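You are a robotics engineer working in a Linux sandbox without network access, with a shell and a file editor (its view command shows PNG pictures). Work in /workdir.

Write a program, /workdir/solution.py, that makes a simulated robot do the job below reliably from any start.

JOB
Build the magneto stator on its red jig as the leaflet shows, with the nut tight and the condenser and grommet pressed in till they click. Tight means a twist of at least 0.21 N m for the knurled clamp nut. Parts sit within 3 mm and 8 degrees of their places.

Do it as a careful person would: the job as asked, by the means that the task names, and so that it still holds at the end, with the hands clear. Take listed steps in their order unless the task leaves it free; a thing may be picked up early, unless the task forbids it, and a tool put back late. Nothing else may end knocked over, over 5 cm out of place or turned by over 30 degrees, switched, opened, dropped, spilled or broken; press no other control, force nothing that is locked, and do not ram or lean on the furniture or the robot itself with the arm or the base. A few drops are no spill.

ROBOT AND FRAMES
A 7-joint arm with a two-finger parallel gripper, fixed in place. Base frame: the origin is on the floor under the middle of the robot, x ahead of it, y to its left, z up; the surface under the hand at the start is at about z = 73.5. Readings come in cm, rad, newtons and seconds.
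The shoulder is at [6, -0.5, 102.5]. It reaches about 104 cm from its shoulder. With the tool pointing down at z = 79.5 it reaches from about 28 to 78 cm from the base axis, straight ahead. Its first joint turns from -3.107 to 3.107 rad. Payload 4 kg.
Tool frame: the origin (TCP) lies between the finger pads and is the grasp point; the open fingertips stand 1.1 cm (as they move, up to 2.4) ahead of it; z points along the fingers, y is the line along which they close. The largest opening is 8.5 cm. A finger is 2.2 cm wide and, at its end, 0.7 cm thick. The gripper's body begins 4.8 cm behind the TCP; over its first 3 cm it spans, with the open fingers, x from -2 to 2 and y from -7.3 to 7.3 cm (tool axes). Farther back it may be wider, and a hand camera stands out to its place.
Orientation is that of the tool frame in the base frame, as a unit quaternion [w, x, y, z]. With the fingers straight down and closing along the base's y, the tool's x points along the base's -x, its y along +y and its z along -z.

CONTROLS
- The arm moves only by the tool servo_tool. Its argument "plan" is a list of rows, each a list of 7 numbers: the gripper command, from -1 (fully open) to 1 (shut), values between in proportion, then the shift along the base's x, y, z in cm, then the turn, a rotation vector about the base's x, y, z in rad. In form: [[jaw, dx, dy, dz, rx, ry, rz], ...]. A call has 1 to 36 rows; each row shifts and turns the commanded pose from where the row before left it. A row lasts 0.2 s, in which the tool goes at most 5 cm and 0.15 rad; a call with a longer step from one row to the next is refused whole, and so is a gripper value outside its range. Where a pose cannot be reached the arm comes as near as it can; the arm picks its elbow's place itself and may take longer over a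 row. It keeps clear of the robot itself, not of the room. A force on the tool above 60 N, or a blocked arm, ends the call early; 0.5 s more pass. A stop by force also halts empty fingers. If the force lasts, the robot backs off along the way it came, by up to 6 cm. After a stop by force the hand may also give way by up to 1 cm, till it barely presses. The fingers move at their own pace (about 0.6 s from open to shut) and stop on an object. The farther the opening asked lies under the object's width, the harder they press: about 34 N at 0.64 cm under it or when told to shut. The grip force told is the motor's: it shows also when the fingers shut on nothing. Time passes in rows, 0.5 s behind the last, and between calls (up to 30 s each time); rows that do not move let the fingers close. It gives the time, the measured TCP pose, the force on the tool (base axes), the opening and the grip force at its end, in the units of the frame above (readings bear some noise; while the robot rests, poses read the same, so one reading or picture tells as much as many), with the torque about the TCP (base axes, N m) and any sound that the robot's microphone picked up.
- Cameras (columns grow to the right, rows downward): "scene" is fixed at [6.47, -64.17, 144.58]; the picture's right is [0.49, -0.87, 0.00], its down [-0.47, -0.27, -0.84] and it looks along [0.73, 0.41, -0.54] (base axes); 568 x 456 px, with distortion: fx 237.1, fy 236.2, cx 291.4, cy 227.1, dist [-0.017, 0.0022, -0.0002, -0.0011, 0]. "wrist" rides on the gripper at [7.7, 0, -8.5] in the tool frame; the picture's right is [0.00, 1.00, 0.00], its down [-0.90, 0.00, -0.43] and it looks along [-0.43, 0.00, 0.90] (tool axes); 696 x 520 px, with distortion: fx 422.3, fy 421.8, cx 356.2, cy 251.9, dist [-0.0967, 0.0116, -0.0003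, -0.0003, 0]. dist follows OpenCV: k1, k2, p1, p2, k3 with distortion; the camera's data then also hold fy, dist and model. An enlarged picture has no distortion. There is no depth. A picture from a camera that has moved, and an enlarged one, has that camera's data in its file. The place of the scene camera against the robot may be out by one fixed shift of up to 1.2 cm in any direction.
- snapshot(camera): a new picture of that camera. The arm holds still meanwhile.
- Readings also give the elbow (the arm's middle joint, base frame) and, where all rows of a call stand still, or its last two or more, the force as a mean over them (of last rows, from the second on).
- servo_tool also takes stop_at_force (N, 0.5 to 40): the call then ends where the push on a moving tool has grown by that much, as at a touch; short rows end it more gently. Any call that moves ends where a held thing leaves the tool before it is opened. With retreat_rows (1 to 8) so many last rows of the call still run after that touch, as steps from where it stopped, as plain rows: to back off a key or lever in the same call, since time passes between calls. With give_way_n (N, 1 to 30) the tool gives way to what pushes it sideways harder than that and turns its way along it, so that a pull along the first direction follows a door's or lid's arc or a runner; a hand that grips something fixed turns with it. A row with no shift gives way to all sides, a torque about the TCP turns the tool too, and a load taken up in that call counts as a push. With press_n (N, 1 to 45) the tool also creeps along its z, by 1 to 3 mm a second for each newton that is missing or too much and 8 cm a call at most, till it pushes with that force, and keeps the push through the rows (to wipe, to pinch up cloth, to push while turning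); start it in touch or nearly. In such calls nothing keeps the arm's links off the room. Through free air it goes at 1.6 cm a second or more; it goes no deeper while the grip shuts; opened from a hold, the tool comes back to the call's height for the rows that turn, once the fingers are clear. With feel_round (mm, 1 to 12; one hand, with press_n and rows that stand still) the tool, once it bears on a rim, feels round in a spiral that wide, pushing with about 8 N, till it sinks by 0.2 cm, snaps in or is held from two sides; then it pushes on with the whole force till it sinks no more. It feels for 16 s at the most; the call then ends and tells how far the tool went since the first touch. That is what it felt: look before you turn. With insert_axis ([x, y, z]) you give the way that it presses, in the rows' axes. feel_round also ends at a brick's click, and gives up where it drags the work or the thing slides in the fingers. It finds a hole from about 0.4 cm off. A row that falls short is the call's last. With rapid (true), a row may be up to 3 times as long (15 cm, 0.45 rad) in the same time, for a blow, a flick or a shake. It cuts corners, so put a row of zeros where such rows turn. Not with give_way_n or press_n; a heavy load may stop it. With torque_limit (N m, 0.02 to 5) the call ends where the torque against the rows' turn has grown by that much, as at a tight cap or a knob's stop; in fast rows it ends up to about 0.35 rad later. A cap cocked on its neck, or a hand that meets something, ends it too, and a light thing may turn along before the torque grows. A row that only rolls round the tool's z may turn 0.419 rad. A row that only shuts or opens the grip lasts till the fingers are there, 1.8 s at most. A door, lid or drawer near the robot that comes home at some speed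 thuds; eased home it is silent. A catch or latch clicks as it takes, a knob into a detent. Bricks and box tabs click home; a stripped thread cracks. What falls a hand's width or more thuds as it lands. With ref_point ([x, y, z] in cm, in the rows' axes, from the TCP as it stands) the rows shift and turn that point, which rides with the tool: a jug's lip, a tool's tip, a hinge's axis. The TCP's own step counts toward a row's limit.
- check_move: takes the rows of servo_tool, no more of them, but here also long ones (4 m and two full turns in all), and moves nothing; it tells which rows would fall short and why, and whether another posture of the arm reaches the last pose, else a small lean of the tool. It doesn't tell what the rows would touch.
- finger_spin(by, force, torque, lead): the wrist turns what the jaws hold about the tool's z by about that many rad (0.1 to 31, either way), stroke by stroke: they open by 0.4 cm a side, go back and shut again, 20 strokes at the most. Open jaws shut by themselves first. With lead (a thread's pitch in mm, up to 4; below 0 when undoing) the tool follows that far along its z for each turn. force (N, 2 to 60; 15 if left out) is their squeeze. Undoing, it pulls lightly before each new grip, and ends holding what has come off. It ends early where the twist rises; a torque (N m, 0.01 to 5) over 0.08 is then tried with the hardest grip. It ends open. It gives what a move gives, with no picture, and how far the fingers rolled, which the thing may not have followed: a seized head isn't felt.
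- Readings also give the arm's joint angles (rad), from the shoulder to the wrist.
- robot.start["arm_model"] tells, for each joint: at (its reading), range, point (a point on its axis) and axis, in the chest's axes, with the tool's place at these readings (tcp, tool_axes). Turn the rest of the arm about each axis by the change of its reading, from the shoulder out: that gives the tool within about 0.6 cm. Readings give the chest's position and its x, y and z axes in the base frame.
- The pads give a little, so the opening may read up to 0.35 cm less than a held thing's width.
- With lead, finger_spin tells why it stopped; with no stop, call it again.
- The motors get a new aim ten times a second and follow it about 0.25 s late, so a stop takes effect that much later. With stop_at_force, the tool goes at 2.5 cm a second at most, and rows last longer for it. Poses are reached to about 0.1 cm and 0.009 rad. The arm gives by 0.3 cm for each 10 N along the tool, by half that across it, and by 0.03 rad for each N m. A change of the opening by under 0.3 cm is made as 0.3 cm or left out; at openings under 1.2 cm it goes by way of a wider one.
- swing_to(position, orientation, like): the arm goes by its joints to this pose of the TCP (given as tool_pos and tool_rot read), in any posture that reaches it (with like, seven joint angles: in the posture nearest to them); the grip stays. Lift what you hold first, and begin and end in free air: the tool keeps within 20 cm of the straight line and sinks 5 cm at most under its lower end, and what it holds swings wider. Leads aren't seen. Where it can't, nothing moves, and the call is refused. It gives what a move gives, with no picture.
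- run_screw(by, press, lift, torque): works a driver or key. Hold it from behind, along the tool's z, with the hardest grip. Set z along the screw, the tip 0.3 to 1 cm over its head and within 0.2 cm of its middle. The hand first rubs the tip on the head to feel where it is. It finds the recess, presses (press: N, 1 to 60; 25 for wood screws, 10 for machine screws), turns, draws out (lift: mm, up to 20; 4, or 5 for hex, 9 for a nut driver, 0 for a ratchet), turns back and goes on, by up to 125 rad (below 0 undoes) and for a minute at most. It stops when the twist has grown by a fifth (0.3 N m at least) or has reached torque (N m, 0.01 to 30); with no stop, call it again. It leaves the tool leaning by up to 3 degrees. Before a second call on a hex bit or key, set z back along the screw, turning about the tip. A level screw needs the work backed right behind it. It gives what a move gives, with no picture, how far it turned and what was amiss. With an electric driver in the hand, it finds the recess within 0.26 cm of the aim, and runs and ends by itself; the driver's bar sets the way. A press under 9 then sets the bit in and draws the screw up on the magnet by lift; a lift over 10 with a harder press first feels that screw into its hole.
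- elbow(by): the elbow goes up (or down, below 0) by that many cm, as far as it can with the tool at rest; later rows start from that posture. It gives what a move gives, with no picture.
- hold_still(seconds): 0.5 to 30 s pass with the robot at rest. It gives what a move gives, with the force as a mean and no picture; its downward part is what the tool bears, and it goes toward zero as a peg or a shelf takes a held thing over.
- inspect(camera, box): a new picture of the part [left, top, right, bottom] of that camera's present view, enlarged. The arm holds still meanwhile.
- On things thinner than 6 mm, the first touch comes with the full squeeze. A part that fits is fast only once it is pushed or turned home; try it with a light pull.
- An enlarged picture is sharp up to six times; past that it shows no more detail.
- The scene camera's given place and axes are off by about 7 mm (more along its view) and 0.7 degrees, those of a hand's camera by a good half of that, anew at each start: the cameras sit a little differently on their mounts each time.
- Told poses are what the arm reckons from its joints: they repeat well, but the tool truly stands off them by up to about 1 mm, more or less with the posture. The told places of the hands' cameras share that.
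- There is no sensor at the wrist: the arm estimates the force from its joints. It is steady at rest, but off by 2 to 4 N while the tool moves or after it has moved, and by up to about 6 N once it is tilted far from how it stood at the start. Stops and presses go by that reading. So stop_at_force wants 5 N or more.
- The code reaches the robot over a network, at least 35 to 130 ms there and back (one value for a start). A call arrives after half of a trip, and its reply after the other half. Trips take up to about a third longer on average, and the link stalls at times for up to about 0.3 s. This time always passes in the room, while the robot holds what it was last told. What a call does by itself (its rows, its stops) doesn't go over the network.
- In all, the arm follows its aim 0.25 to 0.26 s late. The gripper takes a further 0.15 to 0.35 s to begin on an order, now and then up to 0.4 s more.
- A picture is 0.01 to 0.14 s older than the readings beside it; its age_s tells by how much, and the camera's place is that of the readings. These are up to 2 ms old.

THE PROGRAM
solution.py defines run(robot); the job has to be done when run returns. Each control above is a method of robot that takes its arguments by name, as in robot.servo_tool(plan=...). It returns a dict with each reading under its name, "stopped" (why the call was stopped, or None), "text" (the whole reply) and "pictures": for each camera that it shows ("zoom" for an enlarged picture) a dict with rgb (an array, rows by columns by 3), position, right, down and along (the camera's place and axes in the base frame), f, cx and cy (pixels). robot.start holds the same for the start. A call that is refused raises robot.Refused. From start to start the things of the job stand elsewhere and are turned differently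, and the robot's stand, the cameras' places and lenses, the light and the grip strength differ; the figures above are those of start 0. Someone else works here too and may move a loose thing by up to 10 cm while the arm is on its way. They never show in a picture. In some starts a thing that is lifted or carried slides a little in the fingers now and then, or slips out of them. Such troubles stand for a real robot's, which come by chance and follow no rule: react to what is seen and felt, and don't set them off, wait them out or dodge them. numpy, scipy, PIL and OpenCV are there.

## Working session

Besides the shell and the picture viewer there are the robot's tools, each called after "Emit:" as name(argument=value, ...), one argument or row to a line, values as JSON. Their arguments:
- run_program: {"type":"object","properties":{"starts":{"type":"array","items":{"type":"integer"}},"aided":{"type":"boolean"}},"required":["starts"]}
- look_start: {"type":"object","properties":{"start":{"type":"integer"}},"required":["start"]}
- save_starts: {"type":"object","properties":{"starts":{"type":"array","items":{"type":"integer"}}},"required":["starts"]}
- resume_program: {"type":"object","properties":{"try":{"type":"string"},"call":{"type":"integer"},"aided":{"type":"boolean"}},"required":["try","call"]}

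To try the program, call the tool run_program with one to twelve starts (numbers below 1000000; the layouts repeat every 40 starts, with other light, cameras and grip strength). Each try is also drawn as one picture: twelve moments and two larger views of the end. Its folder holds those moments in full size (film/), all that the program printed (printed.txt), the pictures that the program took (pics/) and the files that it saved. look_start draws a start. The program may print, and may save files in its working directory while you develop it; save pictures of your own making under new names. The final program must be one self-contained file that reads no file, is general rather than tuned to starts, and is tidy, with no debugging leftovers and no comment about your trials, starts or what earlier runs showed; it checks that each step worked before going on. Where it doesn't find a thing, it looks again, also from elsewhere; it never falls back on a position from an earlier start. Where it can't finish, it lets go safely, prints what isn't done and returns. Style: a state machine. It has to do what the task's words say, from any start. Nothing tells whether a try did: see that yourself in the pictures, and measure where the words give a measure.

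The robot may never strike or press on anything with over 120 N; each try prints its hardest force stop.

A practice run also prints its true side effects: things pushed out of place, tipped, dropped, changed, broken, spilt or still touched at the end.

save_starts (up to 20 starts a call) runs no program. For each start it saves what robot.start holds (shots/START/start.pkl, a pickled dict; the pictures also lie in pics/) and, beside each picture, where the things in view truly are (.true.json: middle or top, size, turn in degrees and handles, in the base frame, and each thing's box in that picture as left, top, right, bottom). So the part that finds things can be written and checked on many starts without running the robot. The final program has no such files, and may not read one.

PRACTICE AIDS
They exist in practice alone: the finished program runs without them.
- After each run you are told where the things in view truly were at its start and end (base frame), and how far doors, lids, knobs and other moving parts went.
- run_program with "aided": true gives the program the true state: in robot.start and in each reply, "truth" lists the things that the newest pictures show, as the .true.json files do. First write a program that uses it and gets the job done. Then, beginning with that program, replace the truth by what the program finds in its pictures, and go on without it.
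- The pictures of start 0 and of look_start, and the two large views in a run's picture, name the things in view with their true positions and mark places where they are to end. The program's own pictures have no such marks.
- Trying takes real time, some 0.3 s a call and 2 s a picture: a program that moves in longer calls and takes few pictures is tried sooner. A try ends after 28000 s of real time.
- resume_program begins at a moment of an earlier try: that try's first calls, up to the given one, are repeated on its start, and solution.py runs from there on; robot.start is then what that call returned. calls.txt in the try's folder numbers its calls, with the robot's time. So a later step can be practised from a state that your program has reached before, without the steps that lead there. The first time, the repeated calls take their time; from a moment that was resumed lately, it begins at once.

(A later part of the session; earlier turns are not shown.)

```bash
cd /workdir && cat src/50_find.py
```

```text
# ---------------------------------------------------------------- finding loose parts

# A colour is (warmth, tint, light): log ratios red to blue, green to both, and brightness, each
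# counted from the board's. Each stuff has a line through the colours it takes on in light and
# shade, and a spread round that line.
COLOURS = {
    'board': ([(0, 0, 0.25), (0, 0, -0.1), (-0.02, 0, -0.45), (0, 0, -0.9)], (0.045, 0.016, 0.15)),
    'table': ([(-0.76, -0.04, 0.05), (-0.74, -0.04, -0.35), (-0.68, -0.03, -0.9)], (0.055, 0.02, 0.15)),
    'beech': ([(0.1, -0.07, 0.05), (0.2, -0.07, -0.4), (0.35, -0.06, -1.0)], (0.1, 0.03, 0.2)),
    'alu': ([(-0.46, -0.05, 0.65), (-0.46, -0.05, 0.25), (-0.35, -0.04, 0)], (0.05, 0.02, 0.15)),
    'iron': ([(-0.5, -0.06, 0.2), (-0.5, -0.06, -0.3), (-0.3, -0.04, -0.9)], (0.07, 0.02, 0.2)),
    'steel': ([(-0.45, -0.05, 0.8), (-0.45, -0.05, 0.2), (-0.38, -0.04, -0.6)], (0.12, 0.025, 0.2)),
    'white': ([(-0.42, -0.04, 0.7), (-0.38, -0.04, 0.4), (-0.32, -0.03, -0.1)], (0.09, 0.025, 0.15)),
    'black': ([(-0.45, -0.05, -0.5), (-0.42, -0.05, -1.0), (-0.35, -0.05, -1.7)], (0.16, 0.035, 0.2)),
    'red': ([(0.25, -0.3, 0), (0.45, -0.35, -0.5), (0.5, -0.35, -1.1)], (0.2, 0.08, 0.25)),
    'copper': ([(0.1, -0.11, 0.2), (0.6, -0.15, -0.4), (0.6, -0.14, -1.2)], (0.3, 0.04, 0.25)),
    'blue': ([(-1.35, -0.1, 0.1), (-1.45, -0.11, -0.3), (-1.2, -0.11, -1.1)], (0.15, 0.04, 0.2)),
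    'green': ([(-0.62, 0.45, 0.1), (-0.66, 0.57, -0.3), (-0.5, 0.45, -1.1)], (0.1, 0.1, 0.2)),
    'yellow': ([(0.7, 0.32, 0.25), (0.9, 0.38, -0.1), (1.15, 0.45, -0.9)], (0.2, 0.08, 0.2)),
    'brass': ([(-0.2, 0.1, 0.7), (0.45, 0.2, 0.3), (0.55, 0.2, -0.3), (0.7, 0.25, -1.0)], (0.25, 0.07, 0.25))}
STUFFS = list(COLOURS)
SHADES = [np.arange(-2.0, 1.9, 0.035), np.arange(-0.6, 0.9, 0.022), np.arange(-2.2, 1.1, 0.12)]


def colour_table():
    """Log odds of each stuff, against any odd colour, for each shade."""
    table = []
    for line, spread in COLOURS.values():
        knots = np.linspace(0, len(line) - 1, 10)
        bells = [np.exp(-0.5 * ((axis - np.interp(knots, range(len(line)), values)[:, None]) / s) ** 2) / s
                 for axis, values, s in zip(SHADES, np.transpose(line), spread)]
        table.append(np.log1p(np.einsum('ka,kb,kc->abc', *bells).ravel() / 4).astype(np.float16))
    return np.array(table)


ODDS = colour_table()
PART_ODDS = ODDS[STUFFS.index('alu'):].max(0)


class Evidence:
    """A view's colours, at half size, weighed against the things known to be in it."""

    def __init__(self, view, board_colour):
        self.view = view
        rgb = cv2.GaussianBlur(view.rgb.astype(np.float32), (0, 0), 1.2)[::2, ::2]
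        r, g, b = np.moveaxis(np.log(rgb + 8) - np.log(board_colour + 8), 2, 0)
        colour = np.stack([r - b, g - (r + b) / 2, (r + g + b) / 3], -1)
        colour[rgb.min(2) > 245] = COLOURS['white'][0][0]
        at = [np.round((c - axis[0]) / (axis[1] - axis[0])).astype(int)
              for c, axis in zip(np.moveaxis(colour, 2, 0), SHADES)]
        self.shade = np.ravel_multi_index(at, [len(axis) for axis in SHADES], mode='clip').astype(np.int32)
        self.known = np.maximum(self.odds('board'), self.odds('table'))
        self.open = np.pad(np.ones(np.subtract(self.shade.shape, 2), bool), 1)
        self.dismissed = np.zeros_like(self.open)

    def odds(self, stuff):
        return ODDS[STUFFS.index(stuff)][self.shade].astype(np.float32)

    def outline(self, pts, grow):
        """The pixels covered by the hull of these points, grown by that many cm."""
        mask = np.zeros(self.shade.shape, np.uint8)
        hull = cv2.convexHull(np.clip(self.view.pixels(pts) * 4, -1e5, 1e5).astype(np.int32))
        cv2.fillConvexPoly(mask, hull, 1, shift=3)
        cv2.polylines(mask, [hull], True, 1, int(np.clip(grow * self.view.scale(pts.mean(0)), 1, 40)), shift=3)
        return mask > 0

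    def explain(self, model, pose):
        """Notes that this thing accounts for its pixels."""
        for loft in model.lofts:
            verts = apply(pose, loft.verts.reshape(-1, 3))
            if model is CLUTTER:
                verts[:, 2] = verts[:, 2].min()
            mask = self.outline(verts, 0.2)
            if loft.stuff not in STUFFS or model is FINGER:
                self.open &= ~mask
            elif mask.any():
                odds = self.odds(loft.stuff)
                if model is not FIXTURES:
                    odds = np.maximum(odds, np.maximum(PART_ODDS[self.shade] - 0.3, 2))
                self.known[mask] = np.maximum(self.known, odds)[mask]

    def dismiss(self, blob):
        self.dismissed[(blob[:, 1] // 2).astype(int), (blob[:, 0] // 2).astype(int)] = True

    def gain(self, stuffs, uv):
        """How much better than the known things the numbered stuffs account for those pixels."""
        rows, columns = self.shade.shape
        at = np.clip(uv[..., 1] / 2 + 0.5, 0, rows - 1).astype(np.int32) * columns
        at += np.clip(uv[..., 0] / 2 + 0.5, 0, columns - 1).astype(np.int32)
        odds = ODDS.ravel()[stuffs * ODDS.shape[1] + self.shade.ravel()[at]] - self.known.ravel()[at]
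        return np.clip(odds, -3, 4) * self.open.ravel()[at]

    def blobs(self):
        """The pixels of each patch that the known things don't account for."""
        odd = self.known < np.maximum(PART_ODDS[self.shade] - 0.5, 1.2)
        odd = (odd & self.open & ~self.dismissed).astype(np.uint8)
        size = int(0.13 * self.view.scale(self.view.ground(self.view.size / 2, self.view.eye[2] - 28))) + 1
        odd = cv2.morphologyEx(odd, cv2.MORPH_OPEN, np.ones((size, size)))
        count, label = cv2.connectedComponents(cv2.morphologyEx(odd, cv2.MORPH_CLOSE, np.ones((size, size))))
        return [np.argwhere(label == k)[:, ::-1] * 2.0 for k in range(1, count)]


class Relief:
    """The height of the topmost surface at each place round the jig, in cells of 1 mm."""

    def __init__(self, jig, solids):
        self.corner = jig[:2, 3] - 60
        self.table = jig[2, 3] + TABLE_Z
        self.maps = {0: np.full((1200, 1200), self.table, np.float32)}
        for model, pose in solids:
            for loft in model.lofts:
                self.add(loft, pose)
                if model is FIXTURES and loft is model.lofts[0]:
                    for hole in (jig @ RACK_HOLES)[:, :3, 3]:
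                        cv2.circle(self.maps[0], tuple(map(int, self.cell(hole))), 4, hole[2], -1)

    def cell(self, pts):
        return np.clip((pts[..., :2] - self.corner) * 10 + 0.5, 0, 1199).astype(np.int32)

    def add(self, loft, pose):
        verts = apply(pose, loft.verts.reshape(-1, 3))
        low, high = self.cell(verts).min(0), self.cell(verts).max(0) + 1
        patch = self.maps[0][low[1]:high[1], low[0]:high[0]]
        mask = np.zeros(patch.shape, np.uint8)
        hull = cv2.convexHull((((verts[:, :2] - self.corner) * 10 - low) * 8).astype(np.int32))
        cv2.fillConvexPoly(mask, hull, 1, shift=3)
        x, y = (self.corner[k] + np.arange(low[k], high[k]) / 10 for k in (0, 1))
        top = np.full(patch.shape, verts[:, 2].max())
        for normal in loft.normals @ pose[:3, :3].T:
            if 0.2 < normal[2] < 0.99999:
                plane = (verts @ normal).max() - normal[0] * x - normal[1] * y[:, None]
                top = np.minimum(top, plane / normal[2])
        np.maximum(patch, top * mask, out=patch)

    def at(self, pts, grow=0.0):
        """The greatest height within grow of each point."""
        if grow not in self.maps:
            size = (2 * round(grow * 10) + 1,) * 2
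            shape = cv2.getStructuringElement(cv2.MORPH_ELLIPSE if grow < 1 else cv2.MORPH_RECT, size)
            self.maps[grow] = cv2.dilate(self.maps[0], shape)
        cell = self.cell(pts)
        return self.maps[grow][cell[..., 1], cell[..., 0]]

    def room(self, pts, grow=0.0):
        """How high each set of points keeps above everything."""
        return (pts[..., 2] - self.at(pts, grow)).min(-1)

    def level_round(self, point, radius):
        ring = np.mgrid[-1:1:25j, -1:1:25j].reshape(2, -1).T
        return np.ptp(self.at(point[:2] + ring[norm(ring) <= 1] * radius)) < 0.1


class Finder:
    """Tells which part shows in a patch of some views, and how it lies."""

    def __init__(self, evidence, relief, others):
        self.evidence, self.relief, self.others = evidence, relief, others
        self.views = [e.view for e in evidence]
        self.rng = np.random.default_rng(0)

    def colour_scores(self, model, turns, spots):
        """Sets the model down with each turn at each spot; returns its middles and their scores."""
        pts, normals, areas, lofts = model.skin
        stuffs = np.array([STUFFS.index(loft.stuff) for loft in model.lofts])[lofts]
        back = turns.transpose(0, 2, 1).astype(np.float32)
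        world = (pts - model.middle).astype(np.float32) @ back
        world[..., :2] += spots[:, None]
        middles = np.c_[spots, (self.relief.at(world) - world[..., 2]).max(1)]
        world[..., 2] += middles[:, 2:]
        scores = 0
        for evidence in self.evidence:
            toward = np.einsum('kij,kj->ki', back, unit(evidence.view.eye - middles))
            shown = np.maximum(toward @ normals.T, 0) * areas
            scores = scores + (evidence.gain(stuffs, evidence.view.pixels(world)) * shown).sum(1)
        return middles, scores

    def swarm(self, model, spots, down=None):
        """The pose that suits the colours best: lying with that axis down, or in any way."""
        count = 300 if down is not None else 900
        turns = Rotation.from_rotvec(self.rng.uniform(-PI, PI, (count, 1)) * EZ)
        if down is None:
            turns = Rotation.from_quat(self.rng.standard_normal((count, 4)))
            if model.radius > 4:
                turns = Rotation.from_rotvec(turns.as_rotvec() * (0.1, 0.1, 1.2))
        else:
            turns = turns * Rotation.from_rotvec(turn_between(down, -EZ))
        spots = spots[self.rng.integers(len(spots), size=count)]
        free = EZ if down is not None else np.array([1, 1, 1]) * min(1, 2 / model.radius)
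        for size in (1, 0.7, 0.45, 0.3, 0.18, 0.1, 0):
            middles, scores = self.colour_scores(model, turns.as_matrix(), spots)
            best = np.argsort(-scores)[:int(3 + count * size / 12)]
            pick = np.r_[best, best[self.rng.integers(len(best), size=count // 2)]]
            noise = self.rng.standard_normal((len(pick), 5)) * size
            noise[:len(best)] = 0
            turns = Rotation.from_rotvec(noise[:, :3] * free * 0.4) * turns[pick]
            spots = spots[pick] + noise[:, 3:] * (0.2 + 0.12 * model.radius)
        return frame(middles[best[0]], turns[0].as_rotvec()) @ frame(-model.middle), scores[best[0]]

    def colour_score(self, model, pose):
        """The area, in the mean of the views, times the log odds that the model gains there."""
        stuffs = np.array([STUFFS.index(loft.stuff) for loft in model.lofts])
        middle, back, total = apply(pose, model.middle), inv(pose), 0
        grid = np.mgrid[-1:1:48j, -1:1:48j].reshape(2, -1).T * model.radius * 1.15
        for evidence in self.evidence:
            view = evidence.view
            uv = view.pixels(middle) + grid * view.scale(middle)
            depth, lofts = model.cast(apply(back, view.eye), view.rays(uv) @ back[:3, :3].T)
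            met = np.isfinite(depth)
            total += evidence.gain(stuffs[lofts[met]], uv[met]).sum()
        return total * (model.radius * 2.3 / 47) ** 2 / len(self.evidence)

    def turn_plate(self, pose):
        """The plate's pose, turned so that its coloured dots lie on the pictures'."""
        turns = [pose @ rot_z(a) for a in np.arange(0, 2 * PI, 0.03)]
        votes = 0
        for dot in PLATE.model.lofts[-2:]:
            pts = np.array([apply(T, (dot.verts[0, ::4] + dot.middle) / 2) for T in turns])
            for e in self.evidence:
                votes += np.maximum(e.gain(STUFFS.index(dot.stuff), e.view.pixels(pts)), 0).sum(1)
        return turns[np.convolve(np.tile(votes, 3), np.hanning(7), 'same')[len(turns):-len(turns)].argmax()]

    def polish(self, kind, pose):
        """The part drawn onto the edges, with its score and the share of its edges that show."""
        model = kind.model
        fit = Fit(self.views, model, pose, 0.35 * max(1, model.radius / 3), self.others)
        if kind is PLATE:
            fit = Fit(self.views, model, self.turn_plate(fit.pose), 0.4, self.others)
        part = Part(kind, fit.pose)
        floating = abs(self.relief.room(apply(fit.pose, model.skin[0])))
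        askew = norm(turn_between(-fit.pose[2, :3], kind.rest_near(-fit.pose[2, :3])[0]))
        level = self.relief.level_round(part.middle, model.radius)
        part.support = fit.support
        part.score = self.colour_score(model, fit.pose) + fit.seen * (fit.support - 0.45) / len(self.views)
        part.score -= min(askew / 0.15, 1) * (2 if level else 0.7) + np.clip(5 * floating - 1, 0, 2)
        return part

    def lay_flat(self, part):
        """Sets a part that lies nearly flat squarely on its surface, if its edges bear that out."""
        model = part.kind.model
        down = part.pose[:3, :3] @ part.kind.rest_near(-part.pose[2, :3])[0]
        if norm(turn_between(down, -EZ)) < 0.14 / max(1, model.radius / 2):
            pose = turned(part.pose, turn_between(down, -EZ), part.middle)
            low = apply(pose, model.corners)
            low = low[low[:, 2] < low[:, 2].min() + 0.02]
            drop = np.percentile(low[:, 2] - self.relief.at(low), 20)
            pose = moved(pose, -EZ * drop * (abs(drop) < 0.5))
            held = trust(pose, frame(part.middle), (0.15, 0.15, 0.005), (0.001, 0.001, 0.05))
            fit = Fit(self.views, model, pose, 0.25, self.others, held)
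            if fit.support > part.support - 0.25:
                part.pose = fit.pose

    def suspects(self, evidence, blob, area):
        """The kinds whose colours and size would suit a good part of the patch."""
        odds = ODDS[:, evidence.shade[(blob[:, 1] // 2).astype(int), (blob[:, 0] // 2).astype(int)]]
        likely = (odds > 1.5) & (odds > odds.max(0) - 2.5)
        shares = [likely[STUFFS.index(kind.body.stuff)].mean() for kind in KINDS]
        return [kind for kind, share in zip(KINDS, shares)
                if share > 0.06 and share * area > (0.3 if kind.is_wide else 0.08) * kind.model.radius ** 2]

    def identify(self, evidence, blob):
        """The part that shows in this patch of one of the views, with the kinds it might also be."""
        view = evidence.view
        uv = blob[self.rng.integers(len(blob), size=200)]
        uv += (blob.mean(0) - uv) * self.rng.random((200, 1))
        under = self.relief.at(view.ground(uv, self.relief.table + 1.5))
        spots = view.ground(uv, under[:, None] + self.rng.uniform(0.3, 1.4, (200, 1)))
        area = len(blob) * (2 / view.scale(spots.mean(0))) ** 2
        free = [None] * (1 if self.relief.level_round(spots.mean(0), 2.5) else 2)
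        guesses = [(kind, *self.swarm(kind.model, spots[:, :2], down))
                   for kind in self.suspects(evidence, blob, area)
                   for down in [axis for axis, _ in kind.rests] + free]
        guesses.sort(key=lambda guess: -guess[2])
        parts = [self.polish(kind, pose) for kind, pose, score in guesses[:7] if score > 0.5 * guesses[0][2]]
        if not parts:
            return None
        best = max(parts, key=lambda part: part.score)
        if best.kind in (NUT, PEG, TERMINAL, PICKUP, GROMMET, CONDENSER):
            for turn in HALF_TURNS[:1 if best.kind.is_round else 2]:
                parts.append(self.polish(best.kind, best.pose @ turned(np.eye(4), turn, best.kind.body.middle)))
        best = max(parts, key=lambda part: part.score)
        best.rivals, best.views = {guess[0] for guess in guesses}, len(self.views)
        return best


class Bench:
    """What is known of the bench: the fixed things, the seats and the loose parts."""

    def __init__(self, jig, views):
        self.jig = Part(Kind('jig', JIG, [], []), jig)
        self.seats, self.loose, self.lumps = leaflet_steps(self.jig), [], []
        self.leaflet = jig @ shift(19, -1, TABLE_Z)
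        rack = Part(Kind('rack', FIXTURES, [], []), jig)
        self.rack = [Seat(PEG, rack, at, 1.25, 0.7, tilt=MOST_TILT) for at in RACK_HOLES]
        pts = apply(jig, [(x, y, BOARD_Z) for x in range(-10, 14) for y in range(-10, 11)
                          if max(abs(x), abs(y)) > 7])
        self.colour = np.median(np.vstack([
            sample(v.rgb, v.pixels(pts)[None])[0][v.clear(pts, [self.jig.solid, *v.fingers()], 0.3)]
            for v in views]), 0)

    def find_leaflet(self, views):
        held = trust(self.leaflet, self.leaflet, (1, 1.5, 0.01), (0.001, 0.001, 0.03))
        fits = [Fit(views, LEAFLET, self.leaflet @ shift(0, y), 2.0, held=held) for y in (-5, -2.5, 0, 2.5, 5)]
        self.leaflet = max(fits, key=lambda fit: fit.support).pose

    def stopovers(self, kind):
        """The free holes of the rack, in which a peg can be stood up to be gripped anew."""
        return [hole for hole in self.rack if hole.kind is kind
                and all(norm(part.middle - hole.middle) > 1.5 for part in self.loose)]

    def standing(self, but=None):
        """The (model, pose) pairs of the board and all that is built on it."""
        parts = [self.jig] + [seat for seat in self.seats if seat.filled]
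        return [(BOARD, self.jig.pose), (FIXTURES, self.jig.pose)] + [p.solid for p in parts if p is not but]

    def relief(self, but=None):
        """The heights of everything that the hand has to keep clear of."""
        loose = [part.solid for part in self.loose + self.lumps if part is not but]
        relief = Relief(self.jig.pose, self.standing() + loose +
                        [(CLUTTER, self.jig.pose), (LEAFLET_STAND, self.leaflet)])
        if but and but.kind.is_wide:
            for loft in but.kind.model.lofts:
                if loft is not but.kind.body:
                    relief.add(loft, but.pose)
        return relief

    def study(self, views, point, radius, afresh=True):
        """Finds the loose parts that lie within the radius round the point; returns them."""
        def near(places):
            x, y, _ = np.moveaxis(apply(inv(self.leaflet), places), -1, 0)
            return (norm((places - point)[..., :2]) < radius) & ((x < 1) | (abs(y) > 23))

        if afresh:
            self.loose = [part for part in self.loose if not near(part.middle)]
        self.lumps = [lump for lump in self.lumps if not near(lump.middle)]
        known = self.standing()[1:] + [part.solid for part in self.loose]
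        evidence = [Evidence(view, self.colour) for view in views]
        for e in evidence:
            for solid in known + [(LEAFLET, self.leaflet), (CLUTTER, self.jig.pose)] + e.view.fingers():
                e.explain(*solid)
        finder, found = Finder(evidence, Relief(self.jig.pose, self.standing()), known), []
        for e in evidence:
            for _ in range(20):
                blobs = [(blob, e.view.ground(blob, self.jig.pose[2, 3] + BOARD_Z + 0.5)) for blob in e.blobs()]
                blobs = [blob for blob, at in blobs if near(at).mean() > 0.25
                         and len(blob) * (2 / e.view.scale(at.mean(0))) ** 2 > 0.45]
                if not blobs:
                    break
                blob = max(blobs, key=len)
                part = finder.identify(e, blob)
                if part and part.support > 0.5 and part.score > 2 * part.kind.model.radius ** 2:
                    finder.lay_flat(part)
                    self.loose = [p for p in self.loose if not part.takes_in(p.middle)] + [part]
                    found.append(part)
                    finder.others = finder.others + [part.solid]
                    for other in evidence:
                        other.explain(*part.solid)
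                else:
                    e.dismiss(blob)
                    if part and part.score > 3:
                        self.lumps.append(part)
        return found

    def seated(self, views, seat):
        """The part as it shows in its seat or on the way into it, or None."""
        model, others = seat.kind.model, self.standing(seat)[2:]
        along = abs(seat.own_way)
        best = None
        for short in np.arange(0, seat.run, 0.5):
            pose = moved(seat.pose, -seat.way * short)
            held = trust(pose, pose @ frame(model.middle), 0.05 + 0.2 * along, (0.025, 0.025, 0.03))
            fit = Fit(views, model, pose, 0.4, others, held)
            best = fit if best is None or fit.support > best.support + 0.05 else best
            if best.support > 0.8:
                break
        part = Part(seat.kind, best.pose)
        aside, askew = part.miss(moved(seat.pose, -seat.way * seat.short(part)))
        return part if best.support > 0.55 and aside < 0.25 and askew < 0.12 else None
```

```bash
cd /workdir && cat src/60_plan.py; cat p1.py
```

```text
# ---------------------------------------------------------------- planning grips and ways

SPINS = [rot_z(k * PI / 12) for k in range(24)]
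NOTHING = np.zeros((0, 3))


class Grip:
    """The tool's pose in the frame of the part that it holds, with the opening."""

    def __init__(self, kind, at, width):
        self.kind, self.at, self.width = kind, at, width

    def part(self, tool):
        return Part(self.kind, tool @ inv(self.at))


def grips_round(pinch, angle):
    """Tool poses, in a part's frame, that hold two faces from this angle; and how poorly each does."""
    at, width, a, b = pinch
    faces = apply(rot_y(-angle), np.mgrid[-a:a:5j, 0:1, -b:b:9j].reshape(3, -1).T)
    aside, deep = np.meshgrid([0, 0.3, -0.3, 0.6, -0.6, 0.85, -0.85], np.arange(-0.3, 1.45, 0.1))
    aside, deep = aside.reshape(-1, 1), deep.reshape(-1, 1)
    cover = (np.clip((1.1 - abs(faces[:, 0] - aside)) / 0.15, 0, 1) *
             np.clip((deep - faces[:, 2]) / 0.1, 0, 1)).mean(1)
    costs = 3 * (1 - cover) ** 2 + 0.2 * abs(aside[:, 0]) + 0.8 * aside[:, 0] ** 4 + 0.3 * abs(deep[:, 0] - faces[:, 2].max() - 0.2)
    good = np.flatnonzero(cover > 0.22)
    return np.array([at @ rot_y(angle) @ shift(aside[k, 0], 0, deep[k, 0] - tip(width)) for k in good]), costs[good]


class Planner:
    """Chooses grips, places and ways that keep the hand clear of all that is known."""

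    def __init__(self, arm, bench, target=None):
        self.arm, self.bench, self.relief = arm, bench, bench.relief(target)

    def stand_costs(self, tools, width, play, caution=1.0):
        """What it costs to have the hand at each of some poses that lie close together."""
        first = tools[0]
        if not (self.arm.reaches(first) and self.arm.reaches(moved(first, 6 * EZ))):
            return np.full(len(tools), np.inf)
        body = HAND_BODY @ first[:3, :3].T
        body = body[body[:, 2] + first[2, 3] < self.relief.at(body + first[:3, 3], 2.5) + 3]
        pts = finger_points(round(width, 1), play) @ first[:3, :3].T + tools[:, None, :3, 3]
        free = self.relief.room(pts, 0.1) > 0.1
        if len(body):
            free &= self.relief.room(body + tools[:, None, :3, 3], 0.9) > 0.6
        cramped = sum(self.relief.room(pts, grow) < high for grow, high in ((0.1, 0.18), (0.2, 0.1), (0.4, 0.1)))
        return np.where(free, 0.35 * caution * cramped, np.inf)

    def handiest(self, tools):
        """Of some poses for the empty hand, the one that is the easiest to take."""
        return min(tools, key=lambda T: min(self.stand_costs(T[None], self.arm.asked, 0)[0], 9) +
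                   20 * (not self.arm.reaches(T)) + 0.2 * self.arm.effort(T) + 0.3 * self.arm.awkward(T))

    def seat_poses(self, seat, grip):
        """The poses in which a part that is held so may go into its seat."""
        turns = [spin @ same for spin in (SPINS if seat.kind.is_round else SPINS[:1]) for same in seat.kind.same]
        return [pose for pose in (seat.pose @ T for T in turns) if tilt_of(pose @ grip) < seat.tilt]

    def seat_costs(self, seat, pose, grips, width, play=0.3, leeway=0.0):
        pose = moved(pose, EZ * leeway)
        tools = moved(pose, -seat.way * seat.spare) @ grips
        costs = self.stand_costs(tools, width, play, 0.4) + 4 * tilt_of(tools[0])
        if seat.kind is NUT:
            costs += np.where(norm((tools[:, :3, 3] - seat.middle)[:, :2]) > 0.15, np.inf, 0)
        if seat.kind in COILS:
            costs += 0 if abs(tools[0, :3, 1] @ seat.way) < 0.3 else np.inf
            costs += self.stand_costs(moved(pose, -seat.way * seat.run) @ grips, width, 0, 0.2)
        return costs + 0.3 * self.arm.awkward(tools[0])

    def rests(self, kind, grips, width):
        """For each way of setting the part down from these grips: its turn, the flips left, drops and costs."""
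        tool = grips[0, :3, :3]
        across = np.cross(tool[:, 1], EZ if abs(tool[2, 1]) < 0.7 else EX)
        for down in unit(np.array([across, -across, np.cross(across, tool[:, 1]), np.cross(tool[:, 1], across)])):
            axis, flips = kind.rest_near(down)
            if axis @ down > 0.95 and np.arccos(min(axis @ tool[:, 2], 1)) < MOST_TILT:
                floor = (kind.model.corners @ axis).max() - grips[:, :3, 3] @ axis
                drops = np.maximum((finger_points(round(width, 1), 0.45) @ (axis @ tool)).max() + 0.15 - floor, 0)
                fits = drops < (0.9 if flips else {PEG: 0.01, GROMMET: 0.45, CONDENSER: 0.2}.get(kind, 0.9))
                fits &= kind is not PEG or flips > 0 or axis @ tool[:, 2] > 0.95
                fits &= (HAND_BODY @ (axis @ tool)).max() + 0.7 < floor + drops
                costs = 4 + 5 * flips + 2.5 * drops + (1 - axis @ tool[:, 2])
                yield frame(turn=turn_between(axis, -EZ)), flips, drops, np.where(fits, costs, np.inf)

    def use_costs(self, seat, kind, grips, width):
        """What each grip costs once the part is up: in its seat, or else at a stop on the way there."""
        costs = [np.full(len(grips), np.inf)] + [rest[3] for rest in self.rests(kind, grips, width)]
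        if seat:
            costs += [self.seat_costs(seat, pose, grips, width) for pose in self.seat_poses(seat, grips[0])]
        for hole in self.bench.stopovers(kind)[::2] if tilt_of(grips[0]) > 0.2 else ():
            costs += [self.seat_costs(hole, pose, grips, width) for pose in self.seat_poses(hole, grips[0])[::2]]
        return np.min(costs, 0)

    def pick(self, part, seat, shunned=(), least=np.inf):
        """The best grip on the part, if one costs under least, and the play to give the fingers."""
        kind, options, tables = part.kind, [], {}
        level = np.arctan2(part.pose[2, 1], part.pose[2, 0])
        for n, (at, width, _, _) in enumerate(kind.pinches):
            for spin in SPINS if kind.is_round or kind.is_wide else SPINS[::12]:
                spin = rot_z(level * kind.is_round) @ spin
                spin = spin if kind.is_round or kind.is_wide else at @ spin @ inv(at)
                slope = abs((part.pose @ spin @ at)[2, 1])
                for angle in np.arange(72 if slope < 0.5 else 0):
                    tool = part.pose @ spin @ at @ rot_y(angle * PI / 36)
                    if tilt_of(tool) < MOST_TILT and self.arm.reaches(moved(tool, -2 * tool[:3, 2])):
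                        cost = slope + 0.5 * tilt_of(tool) + 0.08 * self.arm.effort(tool)
                        cost += 2 * sum(gap(tool, T)[1] < 0.4 for T in shunned if gap(tool, T)[0] < 4)
                        options.append((cost + 0.3 * self.arm.awkward(tool), n, angle, spin))
        best = None
        for cost, n, angle, spin in sorted(options, key=lambda option: option[0]):
            if cost > least:
                break
            width, key = kind.pinches[n][1], (n, angle, kind.is_round or spin.tobytes())
            if (n, angle) not in tables:
                tables[n, angle] = grips_round(kind.pinches[n], angle * PI / 36)
            grips, costs = tables[n, angle]
            if key not in tables:
                tables[key] = self.use_costs(seat, kind, spin @ grips, width)
            costs = cost + costs + tables[key]
            grips, costs = spin @ grips[costs < least], costs[costs < least]
            for play, extra in ((0.55, 0), (0.25, 0.7)) if len(grips) else ():
                total = costs + extra + self.stand_costs(part.pose @ grips, width, play)
                if total.min() < least:
                    best, least = (Grip(kind, grips[total.argmin()], width), play), total.min()
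        return best

    def entry(self, seats, grip):
        """The seat that the held part can best go into as it is held, and its pose in there."""
        options = [(self.seat_costs(seat, pose, grip.at[None], grip.width)[0] +
                    0.08 * self.arm.effort(pose @ grip.at), seat, pose)
                   for seat in seats if seat.kind is grip.kind for pose in self.seat_poses(seat, grip.at)]
        options = [option for option in options if option[0] < np.inf]
        return min(options, key=lambda option: option[0])[1:] if options else None

    def rest_pose(self, grip, seat):
        """A pose in which to let the held part go, such that it can be taken on from there, and its drop."""
        kind, here = grip.kind, self.arm.pose[:3, 3]
        spots = apply(self.bench.jig.pose, np.mgrid[-24:13:2, -28:29:2, 0:1].reshape(3, -1).T)
        spots[:, 2] = self.relief.at(spots)
        costs = 0.02 * norm(spots - here) + 0.08 * abs(norm((spots - self.arm.shoulder)[:, :2]) - 54)
        costs += sum(self.relief.at(spots, grow) > spots[:, 2] + 0.1 for grow in (4, 7))
        spots = [spots[k] for k in np.argsort(costs) if spots[k, 2] < self.relief.table + 1.1
                 and self.relief.level_round(spots[k], kind.model.radius + 2)]
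        found = []
        for turn, flips, drops, _ in sorted(self.rests(kind, grip.at[None], grip.width), key=lambda r: r[3][0]):
            lying = turn @ frame(-kind.model.middle)
            lying = moved(lying, EZ * (drops[0] - apply(lying, kind.model.corners)[:, 2].min()))
            for spot in spots[:90:2]:
                poses = [moved(spin @ lying, spot) for spin in SPINS]
                outward = unit((spot - self.arm.shoulder)[:2])
                costs = [self.stand_costs(T[None], grip.width, 0.45)[0] + 0.1 * self.arm.effort(T) +
                         0.3 * self.arm.awkward(T) - abs(T[:2, 1] @ outward) * tilt_of(T) + abs(pose[:2, 2] @ outward)
                         for pose, T in ((pose, pose @ grip.at) for pose in poses)]
                if min(costs) < np.inf:
                    found.append((poses[np.argmin(costs)], drops[0]))
                    down = Part(kind, moved(found[-1][0], -EZ * drops[0]))
                    if not seat or self.pick(down, seat, least=3.5 + 5 * flips + (flips > 0)):
                        return found[-1]
                    if len(found) > 8:
                        break
        return found[0] if found else None

    def clear(self, poses, load, width):
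        """Whether hand and load keep well clear all along these poses."""
        pts = np.vstack([HAND_BODY, finger_points(round(width, 1), 0.3)[::3], load])
        return all(self.relief.room(at, 2.5) > 0.9 and at[:, 2].min() > self.relief.table + 4.4
                   for at in (apply(T, pts) for T in poses))

    def route(self, goal, load=NOTHING):
        """Poses that lead up, across and down to the goal, clear of everything; or None."""
        start, roll = self.arm.aim, self.arm.roll
        middle = (start[:3, 3] + goal[:3, 3]) / 2
        inward = unit((self.arm.shoulder - middle) * (1, 1, 0))
        width = max(self.arm.width, self.arm.asked)
        for back in (None, 4, 12):
            for z in max(start[2, 3], goal[2, 3]) + np.array([0, 2, 4, 6.5, 10, 14, 19]):
                stops = [moved(T, EZ * (z - T[2, 3])) for T in (start, goal)]
                if back:
                    yaw = yaw_and_lean(self.arm.between(start, roll, goal)[0](0.5))[0]
                    stops.insert(1, upright(np.r_[(middle + back * inward)[:2], z], yaw))
                across = self.arm.path(stops[1:], (stops[0], roll))
                if all(self.arm.passes(T) for T in across) and self.clear([stops[0], *across], load, width):
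                    return self.arm.path([T for T, U in zip([*stops, goal], [start, *stops]) if max(gap(T, U)) > 0.005])
        return None

    def outlooks(self, eyes, point, distance):
        """Tool poses from which the point shows, the handiest first."""
        bearing = np.arctan2(*(point - self.arm.shoulder)[1::-1])
        options = []
        for yaw in bearing + 0.3 + np.arange(12) * PI / 6:
            for slant in (0.3, 0.55, 0.8, 1.0):
                for side in (-0.25, 0, 0.25):
                    T = eyes.viewpoint(point, yaw, distance, slant, side)
                    cost = 0.03 * gap(T, self.arm.pose)[0] + 2 * abs(slant - 0.52) + 0.5 * abs(side)
                    if self.arm.reaches(T):
                        options.append((cost + 0.35 * self.arm.effort(T) + 0.3 * self.arm.awkward(T), T))
        ranked = []
        for cost, T in options:
            way = unit((T @ eyes.mount)[:3, 3] - point)
            hidden = self.relief.room(point + way * np.arange(2.2, 15, 0.3)[:, None], 0.4) < 0.3
            if self.clear([T], NOTHING, OPEN):
                ranked.append((cost + 3 * hidden, T, way))
        return ranked
from dev import *
import time
KN={k.name:k for k in KINDS}
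class FR: start=pickle.load(open('shots/0/start.pkl','rb'))
def scene(si):
    S=pickle.load(open(f'scene{si}.pkl','rb')); B=Bench.__new__(Bench); B.jig=Part(Kind('jig',JIG,[],[]),S['jig']); B.seats=leaflet_steps(B.jig); B.lumps=[]; B.leaflet=S['leaflet']
    B.rack=[Seat(PEG,Part(B.jig.kind,B.jig.pose),at,1.25,.7,tilt=MOST_TILT) for at in RACK_HOLES]
    B.loose=[Part(KN[n],T) for n,T in S['loose']]; return B
def chain(B,arm,p,seat):
    log=f'{seat.kind.name:14s} {apply(inv(B.jig.pose),p.middle).round()} t{np.degrees(np.arccos(np.clip(p.pose[2,2],-1,1))):.0f}'; ok=False
    for n in range(5):
        t0=time.time(); P=Planner(arm,B,p); r=P.pick(p,seat); t1=time.time()
        if not r: log+=' NOPLAN'; break
        g,play=r; T=p.pose@g.at; pin=[q for q in p.kind.pinches if q[1]==g.width][0]; o=apply(inv(g.at),pin[0][:3,3])
        log+=f' | w{g.width} {np.degrees(tilt_of(T)):.0f} u{o[0]:.1f} d{tip(g.width)-o[2]:.1f} p{play}'
        B.loose.remove(p); P=Planner(arm,B); s=P.entry([seat],g)
        if s is not None: log+=f' SEAT {np.degrees(tilt_of(s[1]@g.at)):.0f}'; ok=True; break
        s=P.entry(B.stopovers(g.kind),g)
        if s: log+=f' rack {np.degrees(tilt_of(s[1]@g.at)):.0f}'; p=Part(p.kind,s[1]); B.loose.append(p); continue
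        r=P.rest_pose(g,seat)
        if r is None: log+=' NOREST'; break
        p=Part(p.kind,moved(r[0],-EZ*r[1])); B.loose.append(p); log+=f' rest{p.flips} {np.degrees(tilt_of(r[0]@g.at)):.0f} drop{r[1]:.1f} ({time.time()-t0:.0f}s)'
    return log,ok and n==0
if __name__=='__main__':
  for si in map(int,sys.argv[1:]):
    B=scene(si); arm=Arm(FR); T0=time.time()
    for seat in B.seats:
        c=[p for p in B.loose if p.kind is seat.kind]
        if not c: print(si,'no',seat.kind.name); continue
        log,easy=chain(B,arm,c[0],seat); seat.filled=True
        if not easy or ' p0.25' in log: print(si,log)
```

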